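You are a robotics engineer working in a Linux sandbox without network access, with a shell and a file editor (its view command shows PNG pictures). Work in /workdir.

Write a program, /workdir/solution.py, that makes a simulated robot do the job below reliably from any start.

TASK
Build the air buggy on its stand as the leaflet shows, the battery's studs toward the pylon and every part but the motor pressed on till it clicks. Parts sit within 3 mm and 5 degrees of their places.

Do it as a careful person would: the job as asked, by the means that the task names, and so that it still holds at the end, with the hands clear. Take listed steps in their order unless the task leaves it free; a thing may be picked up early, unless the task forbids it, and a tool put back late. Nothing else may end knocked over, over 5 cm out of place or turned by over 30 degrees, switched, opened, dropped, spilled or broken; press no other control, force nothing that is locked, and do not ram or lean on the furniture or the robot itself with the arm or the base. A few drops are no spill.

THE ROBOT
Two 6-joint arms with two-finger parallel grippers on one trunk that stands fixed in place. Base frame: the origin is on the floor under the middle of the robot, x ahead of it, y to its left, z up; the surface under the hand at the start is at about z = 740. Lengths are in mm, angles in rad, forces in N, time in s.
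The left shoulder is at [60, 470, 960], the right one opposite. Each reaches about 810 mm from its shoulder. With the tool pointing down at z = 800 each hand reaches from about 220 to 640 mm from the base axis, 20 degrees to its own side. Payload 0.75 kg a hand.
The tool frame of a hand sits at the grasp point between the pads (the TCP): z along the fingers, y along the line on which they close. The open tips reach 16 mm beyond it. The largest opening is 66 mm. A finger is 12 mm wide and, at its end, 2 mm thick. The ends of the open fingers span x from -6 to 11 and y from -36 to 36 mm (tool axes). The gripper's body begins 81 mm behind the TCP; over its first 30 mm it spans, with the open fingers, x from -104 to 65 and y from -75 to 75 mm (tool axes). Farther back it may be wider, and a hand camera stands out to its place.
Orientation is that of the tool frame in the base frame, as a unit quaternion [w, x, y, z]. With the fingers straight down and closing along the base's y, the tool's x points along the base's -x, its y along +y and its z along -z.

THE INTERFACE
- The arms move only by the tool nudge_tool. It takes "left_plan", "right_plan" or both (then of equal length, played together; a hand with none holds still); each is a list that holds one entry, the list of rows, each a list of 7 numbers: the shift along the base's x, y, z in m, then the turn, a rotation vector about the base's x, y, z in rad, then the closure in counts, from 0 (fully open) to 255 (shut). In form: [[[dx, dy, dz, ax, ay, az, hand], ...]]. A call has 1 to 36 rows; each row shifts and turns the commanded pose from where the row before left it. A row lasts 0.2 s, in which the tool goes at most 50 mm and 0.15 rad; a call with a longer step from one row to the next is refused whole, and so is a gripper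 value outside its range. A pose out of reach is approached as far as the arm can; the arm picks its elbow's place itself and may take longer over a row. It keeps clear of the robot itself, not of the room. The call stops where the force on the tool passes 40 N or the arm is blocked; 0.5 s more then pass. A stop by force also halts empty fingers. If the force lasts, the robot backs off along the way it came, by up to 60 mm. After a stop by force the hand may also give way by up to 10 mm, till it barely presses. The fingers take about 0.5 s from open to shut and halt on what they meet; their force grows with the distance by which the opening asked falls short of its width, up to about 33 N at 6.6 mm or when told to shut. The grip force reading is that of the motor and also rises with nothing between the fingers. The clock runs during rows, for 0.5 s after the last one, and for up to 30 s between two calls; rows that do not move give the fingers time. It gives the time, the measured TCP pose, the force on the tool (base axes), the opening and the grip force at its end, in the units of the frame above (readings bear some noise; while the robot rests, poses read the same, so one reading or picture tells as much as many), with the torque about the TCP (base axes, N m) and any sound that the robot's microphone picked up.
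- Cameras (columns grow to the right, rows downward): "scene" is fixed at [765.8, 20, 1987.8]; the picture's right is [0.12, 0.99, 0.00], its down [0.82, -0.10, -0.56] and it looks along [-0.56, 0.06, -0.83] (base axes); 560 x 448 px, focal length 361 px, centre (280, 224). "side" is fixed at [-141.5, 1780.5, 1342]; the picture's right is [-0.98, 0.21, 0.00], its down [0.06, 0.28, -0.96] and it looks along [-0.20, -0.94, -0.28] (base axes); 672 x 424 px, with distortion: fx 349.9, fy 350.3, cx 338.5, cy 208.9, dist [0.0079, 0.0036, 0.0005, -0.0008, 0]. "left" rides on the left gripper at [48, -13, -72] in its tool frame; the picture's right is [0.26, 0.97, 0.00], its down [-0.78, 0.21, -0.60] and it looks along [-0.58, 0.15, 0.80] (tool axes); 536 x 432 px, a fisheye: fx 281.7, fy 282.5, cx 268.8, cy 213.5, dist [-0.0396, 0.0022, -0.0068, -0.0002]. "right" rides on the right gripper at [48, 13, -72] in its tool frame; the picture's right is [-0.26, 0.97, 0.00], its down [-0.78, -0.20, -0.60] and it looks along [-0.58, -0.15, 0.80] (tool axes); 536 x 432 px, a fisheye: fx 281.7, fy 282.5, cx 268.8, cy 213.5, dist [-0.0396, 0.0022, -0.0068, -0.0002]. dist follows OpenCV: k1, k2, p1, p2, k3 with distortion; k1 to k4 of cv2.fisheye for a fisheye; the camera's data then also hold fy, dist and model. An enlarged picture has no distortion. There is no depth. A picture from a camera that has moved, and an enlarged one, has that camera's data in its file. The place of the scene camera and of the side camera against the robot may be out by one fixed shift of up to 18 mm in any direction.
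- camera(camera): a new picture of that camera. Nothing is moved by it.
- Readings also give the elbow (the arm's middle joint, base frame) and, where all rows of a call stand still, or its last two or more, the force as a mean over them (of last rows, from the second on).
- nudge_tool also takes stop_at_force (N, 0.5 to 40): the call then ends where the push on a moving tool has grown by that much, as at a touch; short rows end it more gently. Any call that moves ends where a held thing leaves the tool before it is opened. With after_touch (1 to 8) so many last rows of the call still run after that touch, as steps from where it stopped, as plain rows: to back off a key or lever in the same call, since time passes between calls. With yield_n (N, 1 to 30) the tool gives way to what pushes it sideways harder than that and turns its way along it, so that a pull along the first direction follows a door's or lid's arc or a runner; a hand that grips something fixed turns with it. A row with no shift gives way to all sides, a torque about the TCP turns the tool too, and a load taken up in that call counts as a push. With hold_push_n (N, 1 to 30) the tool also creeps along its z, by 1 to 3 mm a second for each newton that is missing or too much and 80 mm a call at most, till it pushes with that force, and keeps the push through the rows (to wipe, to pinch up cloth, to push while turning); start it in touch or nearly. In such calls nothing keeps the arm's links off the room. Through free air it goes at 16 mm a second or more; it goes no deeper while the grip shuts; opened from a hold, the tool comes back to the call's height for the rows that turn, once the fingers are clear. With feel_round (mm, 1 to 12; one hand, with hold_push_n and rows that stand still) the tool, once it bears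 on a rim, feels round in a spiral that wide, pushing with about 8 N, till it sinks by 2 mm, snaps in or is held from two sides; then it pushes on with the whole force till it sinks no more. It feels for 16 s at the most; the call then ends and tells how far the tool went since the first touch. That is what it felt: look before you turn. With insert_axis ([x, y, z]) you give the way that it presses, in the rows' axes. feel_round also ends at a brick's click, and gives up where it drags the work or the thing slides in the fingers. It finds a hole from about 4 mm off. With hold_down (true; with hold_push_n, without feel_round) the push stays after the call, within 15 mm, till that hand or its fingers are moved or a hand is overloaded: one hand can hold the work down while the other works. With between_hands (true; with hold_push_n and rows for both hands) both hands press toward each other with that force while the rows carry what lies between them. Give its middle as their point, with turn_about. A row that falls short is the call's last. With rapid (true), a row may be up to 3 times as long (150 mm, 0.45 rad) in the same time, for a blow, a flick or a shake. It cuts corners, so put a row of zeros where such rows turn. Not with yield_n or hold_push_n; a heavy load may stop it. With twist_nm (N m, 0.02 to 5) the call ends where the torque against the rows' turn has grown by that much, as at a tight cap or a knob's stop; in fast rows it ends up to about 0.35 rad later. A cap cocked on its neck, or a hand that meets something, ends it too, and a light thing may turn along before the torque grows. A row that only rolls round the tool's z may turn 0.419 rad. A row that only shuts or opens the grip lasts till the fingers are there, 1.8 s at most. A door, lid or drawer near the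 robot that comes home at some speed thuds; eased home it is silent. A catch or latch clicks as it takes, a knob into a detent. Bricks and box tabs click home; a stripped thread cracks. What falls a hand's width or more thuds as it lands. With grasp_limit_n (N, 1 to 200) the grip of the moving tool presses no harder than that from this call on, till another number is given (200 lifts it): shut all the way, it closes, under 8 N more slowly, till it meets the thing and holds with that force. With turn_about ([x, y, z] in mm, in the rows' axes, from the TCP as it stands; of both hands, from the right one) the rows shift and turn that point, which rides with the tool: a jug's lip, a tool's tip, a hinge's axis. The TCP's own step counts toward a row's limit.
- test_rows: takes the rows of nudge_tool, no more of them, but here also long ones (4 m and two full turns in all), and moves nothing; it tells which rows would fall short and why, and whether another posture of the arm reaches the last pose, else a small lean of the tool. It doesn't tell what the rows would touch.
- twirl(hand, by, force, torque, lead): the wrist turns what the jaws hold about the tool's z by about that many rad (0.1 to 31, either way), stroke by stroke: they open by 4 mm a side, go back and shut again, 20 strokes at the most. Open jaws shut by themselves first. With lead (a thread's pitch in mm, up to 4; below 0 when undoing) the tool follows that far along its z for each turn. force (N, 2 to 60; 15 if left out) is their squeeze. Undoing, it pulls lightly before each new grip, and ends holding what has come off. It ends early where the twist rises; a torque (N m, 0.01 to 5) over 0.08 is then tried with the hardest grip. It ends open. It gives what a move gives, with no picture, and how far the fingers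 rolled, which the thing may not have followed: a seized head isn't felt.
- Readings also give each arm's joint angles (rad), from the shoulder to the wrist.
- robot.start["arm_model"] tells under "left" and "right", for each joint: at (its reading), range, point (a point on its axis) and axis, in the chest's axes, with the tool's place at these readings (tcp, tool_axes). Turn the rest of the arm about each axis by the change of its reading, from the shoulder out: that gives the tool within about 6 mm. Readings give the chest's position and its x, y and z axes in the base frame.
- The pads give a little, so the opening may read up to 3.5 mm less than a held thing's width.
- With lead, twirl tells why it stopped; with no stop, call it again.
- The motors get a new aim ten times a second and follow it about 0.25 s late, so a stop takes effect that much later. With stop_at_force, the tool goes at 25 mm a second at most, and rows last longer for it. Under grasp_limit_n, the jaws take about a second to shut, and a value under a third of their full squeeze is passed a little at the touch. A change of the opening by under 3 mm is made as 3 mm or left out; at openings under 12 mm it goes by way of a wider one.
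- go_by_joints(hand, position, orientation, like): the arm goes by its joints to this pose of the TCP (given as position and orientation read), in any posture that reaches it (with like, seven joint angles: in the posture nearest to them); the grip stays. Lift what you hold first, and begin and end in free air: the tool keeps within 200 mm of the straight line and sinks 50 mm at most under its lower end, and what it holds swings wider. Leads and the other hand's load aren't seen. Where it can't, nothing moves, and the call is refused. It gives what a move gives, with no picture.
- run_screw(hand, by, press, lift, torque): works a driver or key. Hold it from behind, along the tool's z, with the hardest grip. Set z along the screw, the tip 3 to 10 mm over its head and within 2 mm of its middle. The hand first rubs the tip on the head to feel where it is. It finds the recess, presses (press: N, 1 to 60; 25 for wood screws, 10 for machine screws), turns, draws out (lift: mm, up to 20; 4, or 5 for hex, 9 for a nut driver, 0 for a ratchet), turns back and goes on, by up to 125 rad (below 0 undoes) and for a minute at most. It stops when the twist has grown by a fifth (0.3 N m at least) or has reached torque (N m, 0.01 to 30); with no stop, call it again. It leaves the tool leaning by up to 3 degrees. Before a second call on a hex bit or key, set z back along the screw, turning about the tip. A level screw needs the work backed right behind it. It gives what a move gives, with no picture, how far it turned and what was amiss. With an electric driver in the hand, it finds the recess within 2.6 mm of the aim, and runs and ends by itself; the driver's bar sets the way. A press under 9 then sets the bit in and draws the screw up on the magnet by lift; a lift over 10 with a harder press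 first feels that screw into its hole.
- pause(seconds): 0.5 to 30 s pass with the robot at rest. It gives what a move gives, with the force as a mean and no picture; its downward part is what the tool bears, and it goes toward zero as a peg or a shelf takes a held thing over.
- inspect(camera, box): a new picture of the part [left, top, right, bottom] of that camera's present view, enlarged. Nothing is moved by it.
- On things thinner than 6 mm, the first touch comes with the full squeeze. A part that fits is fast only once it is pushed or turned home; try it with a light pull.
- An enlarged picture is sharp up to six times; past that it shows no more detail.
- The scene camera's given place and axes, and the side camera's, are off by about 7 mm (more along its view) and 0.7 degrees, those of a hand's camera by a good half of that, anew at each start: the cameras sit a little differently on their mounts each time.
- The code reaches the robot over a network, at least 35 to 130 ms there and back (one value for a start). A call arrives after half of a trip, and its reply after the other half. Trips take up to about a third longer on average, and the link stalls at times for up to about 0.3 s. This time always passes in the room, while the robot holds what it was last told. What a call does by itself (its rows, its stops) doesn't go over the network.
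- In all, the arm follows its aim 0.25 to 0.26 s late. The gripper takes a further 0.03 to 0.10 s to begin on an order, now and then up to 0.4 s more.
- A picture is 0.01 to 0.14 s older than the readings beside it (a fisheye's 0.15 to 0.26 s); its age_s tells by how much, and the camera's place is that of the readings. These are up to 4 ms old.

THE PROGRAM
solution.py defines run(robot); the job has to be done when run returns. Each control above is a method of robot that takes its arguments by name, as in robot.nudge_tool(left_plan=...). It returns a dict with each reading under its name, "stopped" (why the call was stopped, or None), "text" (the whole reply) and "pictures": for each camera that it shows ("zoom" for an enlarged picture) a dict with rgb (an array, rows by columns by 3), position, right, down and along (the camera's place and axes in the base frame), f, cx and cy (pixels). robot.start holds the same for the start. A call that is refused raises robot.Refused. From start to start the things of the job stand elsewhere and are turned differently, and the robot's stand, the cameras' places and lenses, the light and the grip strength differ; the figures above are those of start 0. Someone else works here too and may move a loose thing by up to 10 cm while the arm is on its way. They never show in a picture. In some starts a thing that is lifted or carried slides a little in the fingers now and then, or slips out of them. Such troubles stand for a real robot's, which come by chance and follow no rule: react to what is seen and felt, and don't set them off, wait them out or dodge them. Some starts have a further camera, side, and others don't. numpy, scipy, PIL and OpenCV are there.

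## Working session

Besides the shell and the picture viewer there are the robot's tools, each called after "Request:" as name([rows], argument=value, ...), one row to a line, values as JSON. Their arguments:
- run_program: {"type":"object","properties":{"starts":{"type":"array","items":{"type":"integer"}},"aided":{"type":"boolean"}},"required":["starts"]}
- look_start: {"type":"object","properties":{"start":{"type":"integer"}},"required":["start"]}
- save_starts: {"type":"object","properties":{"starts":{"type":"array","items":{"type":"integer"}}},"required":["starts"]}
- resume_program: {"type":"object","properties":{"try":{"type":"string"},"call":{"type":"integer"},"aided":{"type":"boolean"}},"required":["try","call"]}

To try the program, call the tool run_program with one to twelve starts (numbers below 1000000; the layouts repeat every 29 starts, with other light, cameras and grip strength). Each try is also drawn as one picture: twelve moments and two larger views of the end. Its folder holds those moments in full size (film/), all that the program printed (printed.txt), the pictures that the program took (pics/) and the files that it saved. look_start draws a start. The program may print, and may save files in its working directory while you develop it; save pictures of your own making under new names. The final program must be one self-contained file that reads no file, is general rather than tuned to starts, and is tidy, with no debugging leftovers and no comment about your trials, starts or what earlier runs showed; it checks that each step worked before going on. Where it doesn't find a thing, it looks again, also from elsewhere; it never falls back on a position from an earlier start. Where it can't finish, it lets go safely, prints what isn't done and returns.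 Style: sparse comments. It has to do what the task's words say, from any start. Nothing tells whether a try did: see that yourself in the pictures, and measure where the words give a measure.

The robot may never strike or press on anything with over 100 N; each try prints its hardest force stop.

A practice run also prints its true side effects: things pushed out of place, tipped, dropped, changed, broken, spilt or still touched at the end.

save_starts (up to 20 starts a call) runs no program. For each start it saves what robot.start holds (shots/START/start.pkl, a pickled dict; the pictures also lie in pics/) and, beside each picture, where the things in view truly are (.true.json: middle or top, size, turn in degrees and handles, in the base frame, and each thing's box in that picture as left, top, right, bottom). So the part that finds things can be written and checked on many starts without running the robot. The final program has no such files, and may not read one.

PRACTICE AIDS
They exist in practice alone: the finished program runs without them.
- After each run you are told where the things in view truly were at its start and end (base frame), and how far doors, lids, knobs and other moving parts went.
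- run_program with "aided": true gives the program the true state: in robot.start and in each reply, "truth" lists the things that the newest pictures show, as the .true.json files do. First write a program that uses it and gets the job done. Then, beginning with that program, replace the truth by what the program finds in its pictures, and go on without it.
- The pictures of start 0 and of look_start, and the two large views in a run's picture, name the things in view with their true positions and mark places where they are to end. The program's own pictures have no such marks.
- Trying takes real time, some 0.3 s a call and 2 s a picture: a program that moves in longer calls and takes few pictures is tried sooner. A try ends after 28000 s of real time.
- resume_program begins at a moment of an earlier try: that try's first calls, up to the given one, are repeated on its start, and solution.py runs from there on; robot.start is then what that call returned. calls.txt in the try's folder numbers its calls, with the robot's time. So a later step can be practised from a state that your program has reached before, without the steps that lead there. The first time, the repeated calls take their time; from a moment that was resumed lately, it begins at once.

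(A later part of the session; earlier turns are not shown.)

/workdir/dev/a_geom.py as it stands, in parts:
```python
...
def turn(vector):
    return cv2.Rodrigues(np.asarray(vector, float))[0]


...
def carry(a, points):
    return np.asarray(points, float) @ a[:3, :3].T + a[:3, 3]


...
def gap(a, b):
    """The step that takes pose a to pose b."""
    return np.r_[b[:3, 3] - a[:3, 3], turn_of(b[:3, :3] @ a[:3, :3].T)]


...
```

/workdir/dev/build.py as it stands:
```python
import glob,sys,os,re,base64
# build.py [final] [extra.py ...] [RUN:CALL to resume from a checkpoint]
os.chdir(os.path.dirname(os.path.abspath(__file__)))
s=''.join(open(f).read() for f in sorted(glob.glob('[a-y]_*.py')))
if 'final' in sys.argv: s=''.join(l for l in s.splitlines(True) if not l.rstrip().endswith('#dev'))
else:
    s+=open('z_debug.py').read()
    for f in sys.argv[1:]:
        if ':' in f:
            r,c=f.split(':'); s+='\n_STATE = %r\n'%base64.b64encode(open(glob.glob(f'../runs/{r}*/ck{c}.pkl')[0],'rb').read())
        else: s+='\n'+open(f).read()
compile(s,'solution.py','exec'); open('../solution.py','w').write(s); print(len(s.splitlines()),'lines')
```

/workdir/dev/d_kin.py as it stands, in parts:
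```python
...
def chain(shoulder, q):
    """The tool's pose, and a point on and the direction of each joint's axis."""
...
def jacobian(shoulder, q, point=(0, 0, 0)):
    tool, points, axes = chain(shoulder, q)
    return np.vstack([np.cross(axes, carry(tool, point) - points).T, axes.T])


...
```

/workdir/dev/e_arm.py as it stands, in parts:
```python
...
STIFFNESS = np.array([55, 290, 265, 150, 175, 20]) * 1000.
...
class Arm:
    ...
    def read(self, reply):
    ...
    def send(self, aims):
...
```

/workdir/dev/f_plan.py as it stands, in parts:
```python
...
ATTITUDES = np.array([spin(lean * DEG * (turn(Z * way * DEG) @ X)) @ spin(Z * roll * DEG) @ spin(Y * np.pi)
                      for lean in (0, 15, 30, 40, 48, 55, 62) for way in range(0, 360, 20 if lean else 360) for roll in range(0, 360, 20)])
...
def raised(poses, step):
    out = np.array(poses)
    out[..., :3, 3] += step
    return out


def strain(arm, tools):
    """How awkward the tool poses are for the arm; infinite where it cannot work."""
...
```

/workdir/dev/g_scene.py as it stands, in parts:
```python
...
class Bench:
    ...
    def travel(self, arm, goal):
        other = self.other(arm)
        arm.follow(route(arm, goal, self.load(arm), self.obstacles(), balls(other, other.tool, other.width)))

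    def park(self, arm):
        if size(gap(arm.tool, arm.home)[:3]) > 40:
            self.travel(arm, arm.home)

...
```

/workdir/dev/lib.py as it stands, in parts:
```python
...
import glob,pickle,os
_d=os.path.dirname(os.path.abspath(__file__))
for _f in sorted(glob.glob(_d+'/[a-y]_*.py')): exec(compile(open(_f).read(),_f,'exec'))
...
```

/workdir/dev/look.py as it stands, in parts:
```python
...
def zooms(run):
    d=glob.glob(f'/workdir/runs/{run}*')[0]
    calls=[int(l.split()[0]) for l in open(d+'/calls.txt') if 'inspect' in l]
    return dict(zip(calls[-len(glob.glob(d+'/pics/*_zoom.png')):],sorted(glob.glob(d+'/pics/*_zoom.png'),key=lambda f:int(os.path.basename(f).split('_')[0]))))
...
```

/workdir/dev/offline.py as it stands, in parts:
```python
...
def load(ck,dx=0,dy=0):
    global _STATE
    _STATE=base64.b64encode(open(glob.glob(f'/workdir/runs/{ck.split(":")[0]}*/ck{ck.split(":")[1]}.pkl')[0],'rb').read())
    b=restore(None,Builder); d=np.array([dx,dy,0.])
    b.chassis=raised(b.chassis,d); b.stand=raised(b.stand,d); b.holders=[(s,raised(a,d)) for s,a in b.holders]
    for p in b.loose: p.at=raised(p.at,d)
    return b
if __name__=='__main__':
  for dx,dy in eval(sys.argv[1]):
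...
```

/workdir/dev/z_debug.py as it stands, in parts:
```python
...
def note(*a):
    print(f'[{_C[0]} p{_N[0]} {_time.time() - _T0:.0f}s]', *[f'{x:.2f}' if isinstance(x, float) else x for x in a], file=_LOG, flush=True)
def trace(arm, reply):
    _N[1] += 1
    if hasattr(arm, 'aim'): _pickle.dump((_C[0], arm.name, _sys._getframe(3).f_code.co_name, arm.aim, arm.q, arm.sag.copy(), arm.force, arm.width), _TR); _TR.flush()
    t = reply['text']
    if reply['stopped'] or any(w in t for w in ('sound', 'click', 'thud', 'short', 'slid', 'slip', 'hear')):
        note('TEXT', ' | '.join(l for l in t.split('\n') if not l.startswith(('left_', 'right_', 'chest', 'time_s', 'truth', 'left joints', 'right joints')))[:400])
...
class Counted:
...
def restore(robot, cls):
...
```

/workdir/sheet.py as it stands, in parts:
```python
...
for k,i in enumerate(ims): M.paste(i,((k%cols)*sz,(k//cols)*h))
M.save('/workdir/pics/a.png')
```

```bash
cd /workdir && cat > dev/tr.py <<'EOF'
import sys,pickle,glob
exec(open('/workdir/dev/lib.py').read().replace("os.path.dirname(os.path.abspath(__file__))","'/workdir/dev'"))
def load_trace(run):
    f=open(glob.glob(f'/workdir/runs/{run}*')[0]+'/trace.pkl','rb'); out=[]
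    while True:
        try: out.append(pickle.load(f))
        except EOFError: return out
SH={'left':np.array([60,470,960.]),'right':np.array([60,-470,960.])}
if __name__=='__main__':
    a,b=map(int,sys.argv[2].split('-'))
    for c,name,caller,aim,q,sag,force,width in load_trace(sys.argv[1]):
        if a<=c<=b:
            A,Q=chain(SH[name],aim)[0],chain(SH[name],q)[0]
            print(c,name[0],caller[:8].ljust(8),Q[:3,3].round(1),'lag',((aim-q)*1e3).round(1),'sag',(sag*1e3).round(0),force.round(0),width)
EOF
python dev/tr.py 018 276-330
```

```text
276 r correct  [530.1 -45.6 781. ] lag [ -6.4  -2.6  17.2  40.9 -26.7 -54.6] sag [ -5. -15.  13.  17. -22. -24.] [2. 1. 2.] 0.0
277 r correct  [529.7 -46.2 778.7] lag [ -8.7  -2.8  18.8  38.6 -27.3 -51.2] sag [ -5. -15.  13.  17. -22. -24.] [ 0. -0.  3.] 0.0
278 r bear     [529.9 -46.2 778.6] lag [ -6.9  11.6  21.2  27.  -20.1 -37.1] sag [ -5. -15.  13.  17. -22. -24.] [2. 1. 8.] 0.0
279 r bear     [530.1 -46.4 778.4] lag [ -7.5  43.   39.8  30.7 -10.9 -49.6] sag [ -5. -15.  13.  17. -22. -24.] [ 2.  1. 22.] 0.0
282 l correct  [373.1 -25.5 798.2] lag [  2.8 -17.1   7.7  11.    2.9 -10. ] sag [  1. -28.   5.   5.  -3.  -4.] [ 1. -3.  1.] 40.9
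283 l correct  [373.5 -23.7 798.6] lag [  3.9 -16.9  -1.1  11.7  -3.   -9.4] sag [  1. -28.   5.   5.  -3.  -4.] [-2.  5.  2.] 40.9
284 l correct  [374.9 -23.4 798.6] lag [  3.  -17.2  -3.   12.2  -8.1  -8.3] sag [  1. -28.   5.   5.  -3.  -4.] [-2.  3.  1.] 40.9
285 l correct  [375.  -24.8 799.2] lag [  0.1 -17.5  -2.9  12.7  -8.6  -6.6] sag [  1. -28.   5.   5.  -3.  -4.] [-2.  5.  0.] 40.9
286 l correct  [375.6 -26.1 800.5] lag [  0.1 -17.8   1.   12.5  -9.1  -5.5] sag [  1. -28.   5.   5.  -3.  -4.] [-3.  6.  0.] 40.9
287 l correct  [375.4 -26.2 799.4] lag [  3.9 -17.8   5.5  -1.1  -3.9   0.3] sag [  1. -28.   5.   5.  -3.  -4.] [ 0. -3. -0.] 40.9
288 l correct  [374.8 -25.4 798.2] lag [  3.3 -18.1   0.2   5.3   2.3  -9.7] sag [  1. -28.   5.   5.  -3.  -4.] [-2.  4.  2.] 40.9
289 l correct  [375.  -24.8 798.4] lag [ -1.3 -18.2  -1.2  10.1   4.7 -10.5] sag [  1. -28.   5.   5.  -3.  -4.] [-1.  3.  0.] 40.9
290 l correct  [374.9 -24.3 798.3] lag [ -2.3 -18.3  -3.2  13.9   5.  -11.9] sag [  1. -28.   5.   5.  -3.  -4.] [-2.  4.  0.] 40.9
291 l correct  [375.6 -24.3 799.6] lag [ -1.9 -18.1  -5.4   6.5   2.9  -2.4] sag [  1. -28.   5.   5.  -3.  -4.] [-1.  4.  1.] 40.9
292 l correct  [375.4 -25.6 799.1] lag [  3.2 -18.3  -6.4   2.8  -1.5  -1.1] sag [  1. -28.   5.   5.  -3.  -4.] [ 0.  0. -0.] 40.9
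293 l correct  [375.4 -25.7 799.1] lag [  3.6 -18.7  -7.1   1.5   1.3   0.7] sag [  1. -28.   5.   5.  -3.  -4.] [-1.  2.  0.] 40.9
294 l correct  [376.  -25.2 799.3] lag [  1.1 -18.2  -5.7   9.    3.1 -10.2] sag [  1. -28.   5.   5.  -3.  -4.] [-2.  6.  1.] 40.9
295 l correct  [376.6 -25.6 799. ] lag [  3.4 -18.6   7.3  10.1  -3.2  -8.4] sag [  1. -28.   5.   5.  -3.  -4.] [ 1. -4.  2.] 40.9
296 l correct  [376.7 -25.1 799. ] lag [ -0.6 -18.   -0.2  11.9   1.2 -10. ] sag [  1. -28.   5.   5.  -3.  -4.] [-1.  2.  0.] 40.9
297 l correct  [376.9 -25.1 799.1] lag [ -0.9 -18.1  -0.9  12.1   2.3 -10.6] sag [  1. -28.   5.   5.  -3.  -4.] [0. 0. 0.] 40.9
298 l correct  [378.2 -24.6 799.3] lag [  2.4 -18.6  -0.2  13.   -7.7 -12.4] sag [  1. -28.   5.   5.  -3.  -4.] [-2.  7.  1.] 40.9
299 l correct  [379.1 -24.9 799.6] lag [  3.2 -18.2  -0.5  13.1  -9.9 -11.3] sag [  1. -28.   5.   5.  -3.  -4.] [-2.  4.  1.] 40.9
300 l correct  [379.9 -25.7 800.7] lag [  4.7 -16.8   0.8  13.1 -12.  -10.5] sag [  1. -28.   5.   5.  -3.  -4.] [-2.  7.  1.] 40.9
301 l correct  [380.1 -25.9 800.4] lag [  7.  -15.5   0.6  12.8 -13.4  -7.5] sag [  1. -28.   5.   5.  -3.  -4.] [-3.  6.  1.] 40.9
302 l correct  [380.9 -26.1 799.2] lag [  8.2 -16.6   1.2  12.3 -11.5  -4. ] sag [  1. -28.   5.   5.  -3.  -4.] [-2.  6.  2.] 40.9
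303 l bear     [384.4 -24.7 799.3] lag [ 31.2 -15.3   1.9  14.5  -1.1  -9.1] sag [  1. -28.   5.   5.  -3.  -4.] [-4.  3.  1.] 40.9
304 l bear     [386.7 -24.8 799.3] lag [ 61.5 -16.5   0.4  14.    1.7  -8.6] sag [  1. -28.   5.   5.  -3.  -4.] [-6.  0. -0.] 40.9
305 l bear     [387.5 -24.9 799.6] lag [ 90.3 -14.7  -2.9  21.1   0.3  -2.4] sag [  1. -28.   5.   5.  -3.  -4.] [-10.  -2.   1.] 40.9
306 l bear     [387.9 -25.2 799.4] lag [109.  -16.   -6.9  24.9   1.9  -0.5] sag [  1. -28.   5.   5.  -3.  -4.] [-12.  -1.   0.] 40.9
307 l bear     [389.3 -26.6 800.5] lag [115.6 -18.8  -6.   28.5  -0.3  -1.6] sag [  1. -28.   5.   5.  -3.  -4.] [-15.   4.   0.] 40.9
308 l bear     [390.  -27.1 800.2] lag [133.6 -20.1  -8.2  35.4  -2.3   2.2] sag [  1. -28.   5.   5.  -3.  -4.] [-18.   1.  -0.] 40.9
309 l bear     [387.6 -27.8 798.9] lag [  5.9 -53.3  58.4  37.  -59.9 -39.3] sag [  1. -28.   5.   5.  -3.  -4.] [ 2. 26.  6.] 40.9
312 l grip     [323.3 -71.  799.5] lag [127.5 -54.4  67.   48.9 -34.6 -32.3] sag [  1. -28.   5.   5.  -3.  -4.] [-1. 10.  2.] 46.9
313 l follow   [ 248.7 -117.5  808.9] lag [ 117.  -116.1  169.1   58.6  -51.6  -65.9] sag [  1. -28.   5.   5.  -3.  -4.] [ 2. -4. -0.] 46.9
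314 l follow   [ 213.7 -149.1  821.6] lag [ 172.2 -250.7  377.8   93.3  -92.9 -113.9] sag [  9. -36.  13.  13. -11. -12.] [ 1. 11.  2.] 46.8
315 r bear     [544.3 -36.2 807.1] lag [ -6.9   3.1  58.1  38.4 -18.  -56.7] sag [ -5. -15.  13.  17. -22. -24.] [ 2.  0. -3.] 0.0
316 r follow   [559.1 -25.8 853.7] lag [ -6.9 -23.4 102.2  37.  -33.  -51.3] sag [ -5. -15.  13.  17. -22. -24.] [ 2.  3. -3.] 0.0
317 r follow   [553.  -30.1 879.9] lag [ -9.8 -23.2 107.6  40.8 -24.9 -56.7] sag [ -6. -13.  21.  25. -28. -32.] [ 8.  5. -1.] 0.0
318 r follow   [ 252.6 -365.3 1057.7] lag [ 17.3 -89.8 227.6 -86.2 -72.8 -22.4] sag [ -7. -12.  29.  31. -28. -40.] [3. 1. 1.] 0.0
319 r follow   [ 237.9 -374.4 1054.2] lag [  35.5  -50.2  190.7  -86.1 -105.4   17.6] sag [ -7. -12.  29.  31. -28. -40.] [3. 1. 1.] 0.0
320 l grip     [ 215.1 -149.7  821.8] lag [ 170.3 -255.7  387.9   93.5  -97.  -110.9] sag [ 17. -44.  21.  21. -19. -20.] [0. 4. 0.] 65.9
321 l follow   [ 211.1 -158.2  825.5] lag [ 983.9 -834.4 1342.6 -716.6 -140.9  927.7] sag [ 17. -44.  21.  21. -19. -20.] [ 0. 12.  2.] 65.7
322 l follow   [ 211.  -158.2  823.5] lag [ 984.4 -834.7 1335.7 -720.4 -133.6  948.7] sag [ 17. -44.  21.  21. -19. -20.] [  2. -10.   3.] 65.9
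```

```bash
cd /workdir && cat > /tmp/t1.py <<'EOF'
exec(open('/workdir/dev/tr.py').read().split("if __name__")[0])
T=load_trace('018'); last={}
for c,name,caller,aim,q,sag,force,width in T:
    if name in last and (caller=='correct' or c in(308,313)):
        a0,q0=last[name]
        print(c,name[0],'want',((aim-a0)*1e3).round(1),'moved',((q-q0)*1e3).round(1),'lag',((aim-q)*1e3).round(1))
    last[name]=(aim,q)
D={c:(aim,q,sag) for c,name,caller,aim,q,sag,force,width in T}
S=SH['left']
print(gap(chain(S,D[308][1])[0],chain(S,D[308][0])[0])*[1,1,1,1e3,1e3,1e3])
for c in (312,313): print(gap(chain(S,D[c][1]+D[308][2])[0],chain(S,D[c][0])[0])*[1,1,1,1e3,1e3,1e3])
print(gap(chain(S,D[307][1])[0],chain(S,D[307][0])[0])*[1,1,1,1e3,1e3,1e3])
S=SH['right']
print(gap(chain(S,D[279][1])[0],chain(S,D[279][0])[0])*[1,1,1,1e3,1e3,1e3])
for c in (315,316): print(gap(chain(S,D[c][1]+D[279][2])[0],chain(S,D[c][0])[0])*[1,1,1,1e3,1e3,1e3])
EOF
python /tmp/t1.py
```

```text
250 l want [-1.3 -0.  -0.   1.1 10.2  1. ] moved [-1.2  0.8  0.3  3.5  1.7  0. ] lag [ -2.4 -11.6   6.6   1.    7.3   2.9]
252 l want [ 3.  -0.   6.  -2.1 -4.8  2.8] moved [  0.5  -0.4  17.   -1.8 -17.8   8. ] lag [  2.8 -15.2   5.1  -3.5   0.   -0.9]
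253 l want [  0.6 -23.1  -6.   -0.8   2.4  -3.4] moved [ 1.2  0.3 -0.1 -2.4  1.7 -3. ] lag [  2.1 -38.6  -0.8  -1.9   0.7  -1.3]
254 l want [-2.4 -4.7 -1.7  3.4  1.1 -0.8] moved [-0.1 -1.8 -1.4 -0.2  2.1  0. ] lag [ -0.2 -41.4  -1.    1.6  -0.3  -2.1]
255 l want [-0.3 -3.  -0.6  1.3 -0.6 -0.8] moved [-0.1 -3.2 -0.9  0.2  3.4 -4. ] lag [ -0.5 -41.2  -0.7   2.7  -4.3   1.1]
256 l want [-0.3 -0.3  0.2  1.2 -4.3  2.5] moved [-0.4 -2.7 -0.6  1.7 -2.1  0. ] lag [ -0.4 -38.9   0.1   2.2  -6.6   3.6]
257 l want [-0.   0.  10.  -0.  -4.9  2.7] moved [  0.3  -2.3   4.6   0.1 -10.7   2. ] lag [ -0.7 -36.5   5.5   2.1  -0.8   4.3]
258 l want [-0.2  0.   3.3 -0.2  1.2  1.2] moved [-0.7 -0.1  0.5  1.7  0.4  2. ] lag [ -0.2 -36.4   8.3   0.2  -0.1   3.5]
259 l want [ 3.   0.   1.8 -4.4  0.6 -0.5] moved [ 0.4 -0.7  1.1 -1.9 -0.2  0. ] lag [  2.4 -35.7   9.   -2.3   0.8   2.9]
273 r want [ -3.3   1.9   6.5   6.5 -14.1  -5.8] moved [ -7.4   5.5  -1.1  16.9  -9.5 -19. ] lag [ -6.4  -7.7  19.3  33.  -39.1 -46.1]
274 r want [  4.1  -0.  -13.6   7.1  23.2  -7.4] moved [ 1.   0.6 -9.2  6.8 13.7 -5. ] lag [ -3.4  -8.3  15.   33.2 -29.6 -48.5]
275 r want [ 0.8 -0.   3.7  1.8 -6.2 -1.5] moved [ 0.1  1.3 -2.   0.   0.2 -2. ] lag [ -2.7  -9.6  20.7  35.  -36.  -48. ]
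276 r want [  0.9   5.9   9.    1.1 -18.8  -1.6] moved [  4.6  -1.1  12.5  -4.9 -28.1   5. ] lag [ -6.4  -2.6  17.2  40.9 -26.7 -54.6]
277 r want [-2.8  2.6  3.3 -1.4 -2.   1.4] moved [-0.4  2.7  1.8  0.9 -1.4 -2. ] lag [ -8.7  -2.8  18.8  38.6 -27.3 -51.2]
282 l want [ -0.2  -0.    5.9  11.7   6.9 -12.7] moved [  0.9   2.5   2.5  13.6  -2.  -14. ] lag [  2.8 -17.1   7.7  11.    2.9 -10. ]
283 l want [ 1.3 -0.  -8.9  1.9  3.1  0.6] moved [ 0.3 -0.2 -0.1  1.1  9.   0. ] lag [  3.9 -16.9  -1.1  11.7  -3.   -9.4]
284 l want [ 1.9 -0.  -2.6  1.  -7.5  1.2] moved [ 2.7  0.4 -0.7  0.5 -2.5  0. ] lag [  3.  -17.2  -3.   12.2  -8.1  -8.3]
285 l want [-3.1 -0.  -2.6  0.3 -3.5  1.6] moved [-0.3  0.3 -2.8 -0.1 -3.   0. ] lag [  0.1 -17.5  -2.9  12.7  -8.6  -6.6]
286 l want [ 0.2 -0.  -0.9  0.1 -0.7  2.1] moved [ 0.1  0.3 -4.7  0.2 -0.2  1. ] lag [  0.1 -17.8   1.   12.5  -9.1  -5.5]
287 l want [ 3.5 -0.   9.1 -9.8 -1.4  2.7] moved [-0.2  0.   4.6  3.8 -6.5 -3. ] lag [  3.9 -17.8   5.5  -1.1  -3.9   0.3]
288 l want [ 0.8 -0.  -4.9 -2.8  7.3  4. ] moved [ 1.3  0.2  0.4 -9.2  1.1 14. ] lag [  3.3 -18.1   0.2   5.3   2.3  -9.7]
289 l want [-4.5 -0.  -2.1  5.   5.7 -7.7] moved [ 0.1  0.1 -0.7  0.2  3.4 -7. ] lag [ -1.3 -18.2  -1.2  10.1   4.7 -10.5]
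290 l want [-1.1 -0.  -1.7  3.7  2.6 -1.4] moved [-0.1  0.1  0.3 -0.1  2.2  0. ] lag [ -2.3 -18.3  -3.2  13.9   5.  -11.9]
291 l want [-1.2 -0.  -2.1  3.8  1.  -1.5] moved [ -1.6  -0.2   0.1  11.1   3.2 -11. ] lag [ -1.9 -18.1  -5.4   6.5   2.9  -2.4]
292 l want [  5.7  -0.   -1.4  -7.5 -11.7   8.3] moved [ 0.6  0.2 -0.4 -3.8 -7.3  7. ] lag [  3.2 -18.3  -6.4   2.8  -1.5  -1.1]
293 l want [ 0.4 -0.  -1.5 -1.6  3.5  1.8] moved [-0.   0.4 -0.9 -0.3  0.7  0. ] lag [  3.6 -18.7  -7.1   1.5   1.3   0.7]
294 l want [ 0.4 -0.  -1.5 -1.5  3.2  2.1] moved [ 2.9 -0.5 -2.8 -9.   1.4 13. ] lag [  1.1 -18.2  -5.7   9.    3.1 -10.2]
295 l want [  2.9   0.2  14.    4.9 -10.7  -5.2] moved [ 0.6  0.6  1.1  3.8 -4.3 -7. ] lag [  3.4 -18.6   7.3  10.1  -3.2  -8.4]
296 l want [-3.7 -0.  -6.1  2.1  5.2 -0.6] moved [ 0.3 -0.6  1.3  0.3  0.8  1. ] lag [ -0.6 -18.   -0.2  11.9   1.2 -10. ]
297 l want [-0.4 -0.  -0.7  2.1  1.1 -1.6] moved [-0.1  0.1  0.1  2.   0.  -1. ] lag [ -0.9 -18.1  -0.9  12.1   2.3 -10.6]
298 l want [ 5.5  0.4 -1.6  0.8 -8.7  1.1] moved [ 2.2  0.8 -2.3 -0.1  1.3  3. ] lag [  2.4 -18.6  -0.2  13.   -7.7 -12.4]
299 l want [ 2.3  1.  -2.2  0.5 -3.3  1.1] moved [ 1.4  0.6 -1.9  0.3 -1.1  0. ] lag [  3.2 -18.2  -0.5  13.1  -9.9 -11.3]
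300 l want [ 2.3  1.3 -2.3 -0.1 -2.8  2.8] moved [ 0.9 -0.  -3.6 -0.1 -0.6  2. ] lag [  4.7 -16.8   0.8  13.1 -12.  -10.5]
301 l want [ 2.7  2.4 -1.3 -0.6 -2.1  3. ] moved [ 0.3  1.1 -1.2 -0.2 -0.8  0. ] lag [  7.  -15.5   0.6  12.8 -13.4  -7.5]
302 l want [ 2.7  1.8 -1.  -0.6 -1.3  3.5] moved [ 1.6  2.9 -1.5 -0.1 -3.2  0. ] lag [  8.2 -16.6   1.2  12.3 -11.5  -4. ]
308 l want [ 20.    3.4 -12.7  -2.2   3.5   6.8] moved [  2.    4.6 -10.6  -9.1   5.5   3. ] lag [133.6 -20.1  -8.2  35.4  -2.3   2.2]
313 l want [-142.1  -13.1  -38.8  -49.5   48.4   20.4] moved [-131.6   48.6 -140.9  -59.2   65.3   54. ] lag [ 117.  -116.1  169.1   58.6  -51.6  -65.9]
[ 70.56  43.77  18.11 -11.69 -40.91 114.66]
[ 66.91  44.21   0.35   4.23 -23.73 110.03]
[ 65.67  46.91   5.46   8.69 -23.52 116.21]
[ 60.95  37.47  15.94 -12.66 -33.76 103.65]
[-13.75 -13.89 -39.1  -40.79  53.11  18.73]
[-13.96  -9.97 -28.86 -40.21  50.31  17.58]
[-16.81 -13.1  -28.64 -42.88  52.92  11.79]
```

```bash
cd /workdir
cat > dev/x_ramp.txt <<'EOF'
def run(robot):
    robot = Counted(robot)
    b = restore(robot, Builder)
    arm = b.arms[0]
    b.park(b.arms[1])
    tools = raised(ATTITUDES, carry(b.chassis, [-30, -58, 60]))
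    b.travel(arm, tools[strain(arm, tools).argmin()])
    note(arm.q)
    out = []
    nudge = robot._r.nudge_tool
    class Spy:
        def nudge_tool(self, **k):
            r = nudge(**k); out.append((j, arm_aim[0], {n: v for n, v in r.items() if n.startswith('left')})); return r
    arm.robot = Spy()
    base = arm.aim.copy(); arm_aim = [None]
    for j, amp, st in ((2, 20, 2), (3, 20, 2), (4, 20, 2), (0, 10, 1), (1, 30, 3), (5, 20, 2)):
        for v in [*range(st, amp + 1, st), *range(amp - st, -amp - 1, -st), *range(-amp + st, amp + 1, st), *range(amp - st, -1, -st)]:
            arm_aim[0] = base + np.eye(6)[j] * v / 1000
            arm.send([arm_aim[0]] * 2)
    _pickle.dump(out, open('ramp.pkl', 'wb'))
EOF
cd dev && python build.py 014:133 x_ramp.txt
```

```text
1531 lines
```

Request:
resume_program(try="014_start0", call=133)

```text
start 0: the program ran to its end; ended at 699 s after 363 calls; force stops 0; side effects: none; picture: runs/019_start0/film.png
truly, at the start (base frame, mm): buggy motor middle [450.0, -130.0, 780.0], turned 0.0 degrees; buggy wheel middle [335.0, 277.0, 786.0], turned -90.0 degrees; buggy wheel middle [335.0, 201.0, 786.0], turned -90.0 degrees; buggy wheel middle [397.0, 277.0, 786.0], turned -90.0 degrees; buggy wheel middle [397.0, 201.0, 786.0], turned -90.0 degrees; motor pylon middle [520.0, -140.0, 791.0], turned -90.0 degrees; motor clamp middle [450.0, -215.0, 773.0], turned -90.0 degrees; buggy propeller middle [520.0, -220.0, 785.0], turned -90.0 degrees; purple block battery middle [375.0, -145.0, 774.0], turned -90.0 degrees; buggy cab middle [500.0, 240.0, 788.0], turned -90.0 degrees; roof beacon middle [385.0, -225.0, 783.0], turned -90.0 degrees; buggy switch middle [315.0, -140.0, 780.0],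 turned -90.0 degrees; buggy bumper middle [320.0, -215.0, 772.0], turned 0.0 degrees; front right axle middle [398.0, -33.0, 787.0], turned to 0.0 degrees (shut 0.0, open 360.0); buggy chassis middle [430.0, 18.0, 795.0], turned -90.0 degrees; rear right axle middle [398.0, 83.0, 787.0], turned to 0.0 degrees (shut 0.0, open 360.0)
truly, at the end (base frame, mm): buggy motor middle [450.0, -130.0, 780.0], turned 0.0 degrees; buggy wheel middle [335.0, 277.0, 786.0], turned -90.0 degrees; buggy wheel middle [335.0, 201.0, 786.0], turned -90.0 degrees; buggy wheel middle [397.0, 277.0, 786.0], turned -90.0 degrees; buggy wheel middle [397.0, 201.0, 786.0], turned -90.0 degrees; motor pylon middle [520.0, -140.0, 791.0], turned -90.0 degrees; motor clamp middle [450.0, -215.0, 773.0], turned -90.0 degrees; buggy propeller middle [520.0, -220.0, 785.0], turned -90.0 degrees; purple block battery middle [375.0, -145.0, 774.0], turned -90.0 degrees; buggy cab middle [500.0, 240.0, 788.0], turned -90.0 degrees; buggy switch middle [315.0, -140.0, 780.0], turned -90.0 degrees; buggy bumper middle [320.0, -215.0, 772.0], turned 0.0 degrees; front right axle middle [398.0, -33.0, 787.0], turned to 0.0 degrees (shut 0.0, open 360.0); buggy chassis middle [430.0, 18.0, 795.0], turned -90.0 degrees; air buggy board middle [425.0, 25.0, 768.0], turned -90.0 degrees; air buggy leaflet middle [712.0, 101.0, 873.0], turned -94.0 degrees
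truly, parts that move: front right axle turns from 0 (shut) to 360 (open) degrees: 0 at the start, 0 to 0 on the way, 0 at the end; rear right axle turns from 0 (shut) to 360 (open) degrees: 0 at the start, 0 to 0 on the way, 0 at the end; front left axle turns from 0 (shut) to 360 (open) degrees: -0 at the start, -0 to -0 on the way, -0 at the end
```

```bash
cd /workdir && cat > /tmp/t2.py <<'EOF'
exec(open('/workdir/dev/tr.py').read().split("if __name__")[0])
import matplotlib; matplotlib.use('Agg'); import matplotlib.pyplot as plt
T=[t for t in load_trace('019') if t[2]=='run']
R=pickle.load(open('/workdir/runs/019_start0/ramp.pkl','rb'))
print(len(T),len(R)); print(T[0][4])
T=T[-len(R):]
A=np.array([t[3] for t in T]);Q=np.array([t[4] for t in T]);F=np.array([t[6] for t in T])
tau=np.array([jacobian(SH['left'],t[4]).T@np.r_[-t[6],-1000*np.array(r[2]['left_torque'])] for t,r in zip(T,R)])/1000
fig,ax=plt.subplots(6,1,figsize=(16,13),sharex=True)
for j in range(6):
    ax[j].plot((A[:,j]-A[0,j])*1e3,'k',lw=.7); ax[j].plot((Q[:,j]-Q[0,j])*1e3,'r.-',ms=3); ax[j].plot((tau[:,j]-tau[0,j])/STIFFNESS[j]*1e6,'b',lw=.5); ax[j].grid()
plt.tight_layout(); plt.savefig('/workdir/pics/a.png',dpi=80)
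EOF
python /tmp/t2.py || python -c "import matplotlib"
```

```text
Traceback (most recent call last):
  File "/tmp/t2.py", line 2, in <module>
    import matplotlib; matplotlib.use('Agg'); import matplotlib.pyplot as plt
    ^^^^^^^^^^^^^^^^^
ModuleNotFoundError: No module named 'matplotlib'
Traceback (most recent call last):
  File "<string>", line 1, in <module>
    import matplotlib
ModuleNotFoundError: No module named 'matplotlib'
```

```bash
cd /workdir && cat >> dev/tr.py <<'EOF'
EOF
cat > dev/plot.py <<'EOF'
import numpy as np,cv2
def plot(rows,W=1500,H=190,out='/workdir/pics/a.png'):
    ims=[]
    for name,series in rows:
        im=np.full((H,W,3),255,np.uint8); lo=min(np.min(s) for s in series); hi=max(np.max(s) for s in series); hi=max(hi,lo+1e-6)
        for s,c in zip(series,[(0,0,0),(0,0,255),(255,120,0),(0,160,0)]):
            p=np.c_[np.linspace(30,W-5,len(s)),H-8-(np.array(s)-lo)/(hi-lo)*(H-16)]
            cv2.polylines(im,[(p*16).astype(np.int32)],False,c,1,cv2.LINE_AA,4)
        cv2.putText(im,f'{name} {hi:.1f}',(2,12),0,.45,(0,0,0)); cv2.putText(im,f'{lo:.1f}',(2,H-4),0,.45,(0,0,0)); im[-1]=128; ims.append(im)
    cv2.imwrite(out,np.vstack(ims))
EOF
cat > /tmp/t2.py <<'EOF'
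exec(open('/workdir/dev/tr.py').read().split("if __name__")[0]); exec(open('/workdir/dev/plot.py').read())
T=load_trace('019')
R=pickle.load(open('/workdir/runs/019_start0/ramp.pkl','rb'))
print(len(T),len(R)); T=T[-len(R):]; print(T[0][4])
A=np.array([t[3] for t in T]);Q=np.array([t[4] for t in T]);F=np.array([t[6] for t in T])
tau=np.array([jacobian(SH['left'],t[4]).T@np.r_[-t[6],-1000*np.array(r[2]['left_torque'])] for t,r in zip(T,R)])/1000
plot([(f'j{j}',[(A[:,j]-A[0,j])*1e3,(Q[:,j]-Q[0,j])*1e3]) for j in range(6)])
EOF
python /tmp/t2.py; cat runs/019_start0/log.txt
```

```text
363 360
[-1.05  0.74  1.24  0.37  0.79  0.12]
[136 p0 4s] [-1.05  0.74  1.24  0.36  0.79  0.12]
```

View /workdir/pics/a.png

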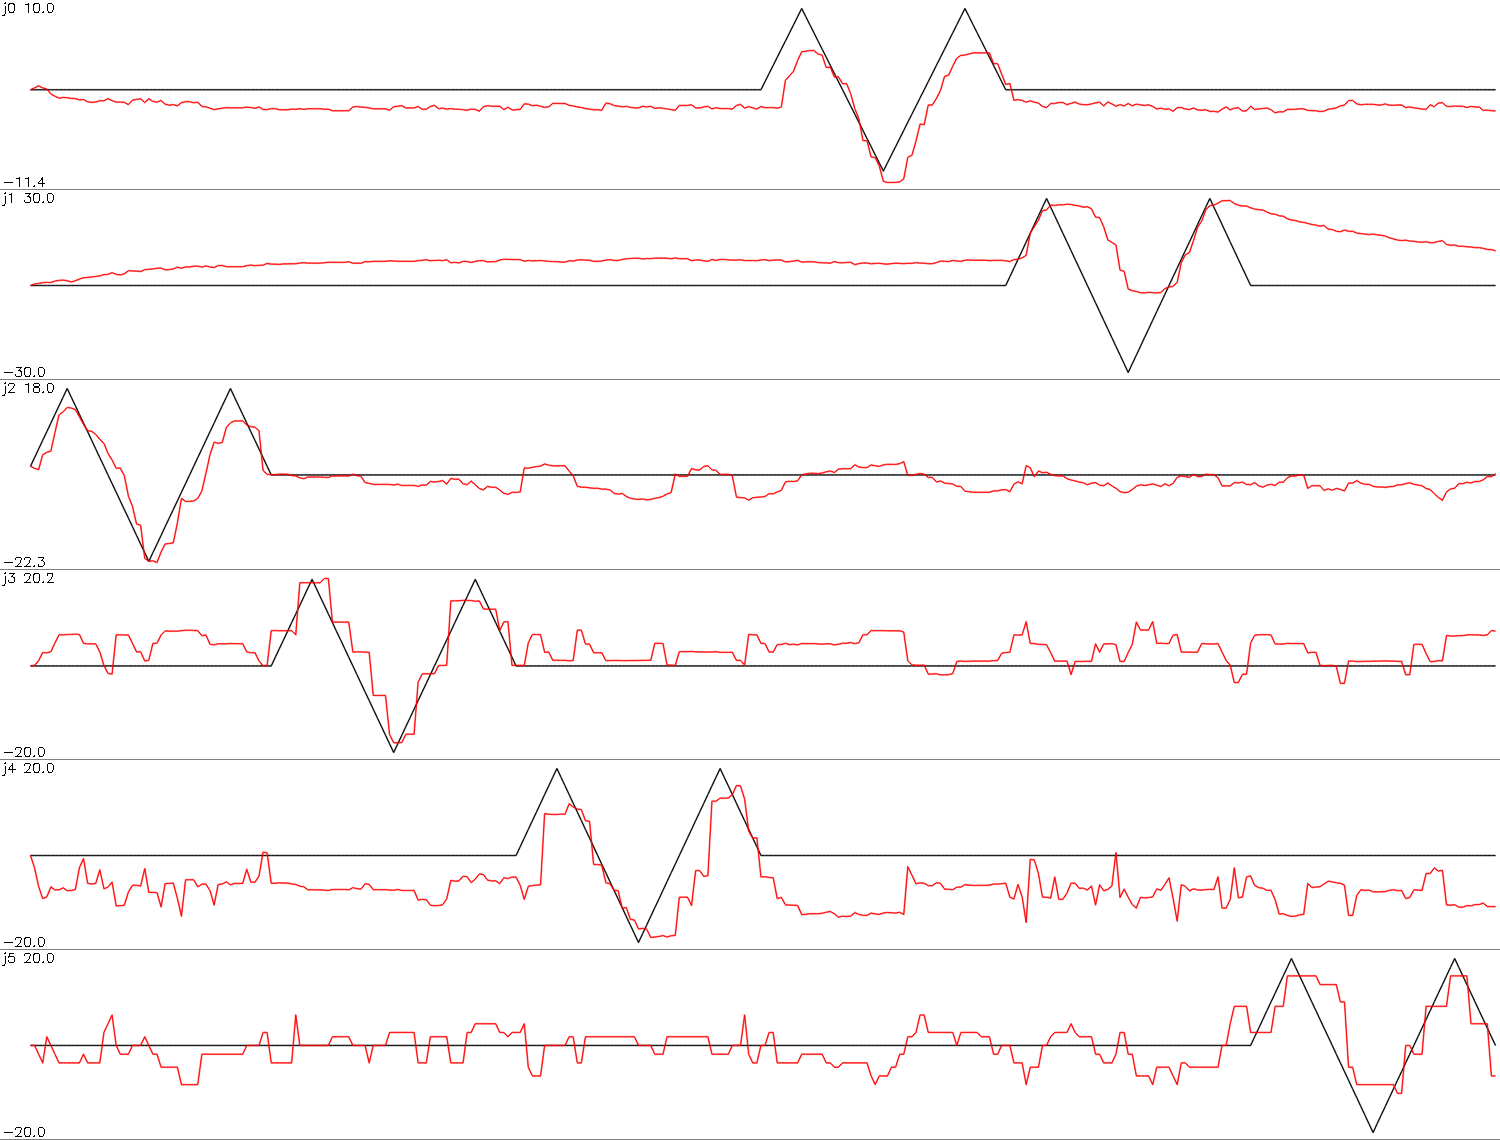

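```bash
cd /workdir && cat >> /tmp/t2.py <<'EOF'
S=SH['left']; P0=chain(S,A[0])[0]; Q0=chain(S,Q[0])[0]
rz=np.kron(np.eye(2),turn(Z*-Q[0,0]))
GA=np.array([rz@gap(P0,chain(S,a)[0]) for a in A])*[1,1,1,1e3,1e3,1e3]; GQ=np.array([rz@gap(Q0,chain(S,a)[0]) for a in Q])*[1,1,1,1e3,1e3,1e3]
plot([(n,[GA[:,j],GQ[:,j]]) for j,n in enumerate('rad tan z rx ry rz'.split())]+[('F',list((F@rz[:3,:3].T).T))],H=165)
print(R[100][2])
EOF
python /tmp/t2.py
```

```text
363 360
[-1.05  0.74  1.24  0.37  0.79  0.12]
{'left_position': [402.1, -28.1, 843.8], 'left_orientation': [0.237, 0.619, 0.747, 0.048], 'left_force': [0.0, -1.3, -0.8], 'left_torque': [-0.07, 0.01, 0.02], 'left_grip_width': 65.9, 'left_grasp_force': 0.0, 'left_joint angles': [1.052, 0.747, 0.0, 1.232, -0.367, 0.773, -0.119], 'left_elbow': [183.1, 254.7, 1139.9], "left joints allow a turn about the tool's z of": [2.967, -3.142]}
```

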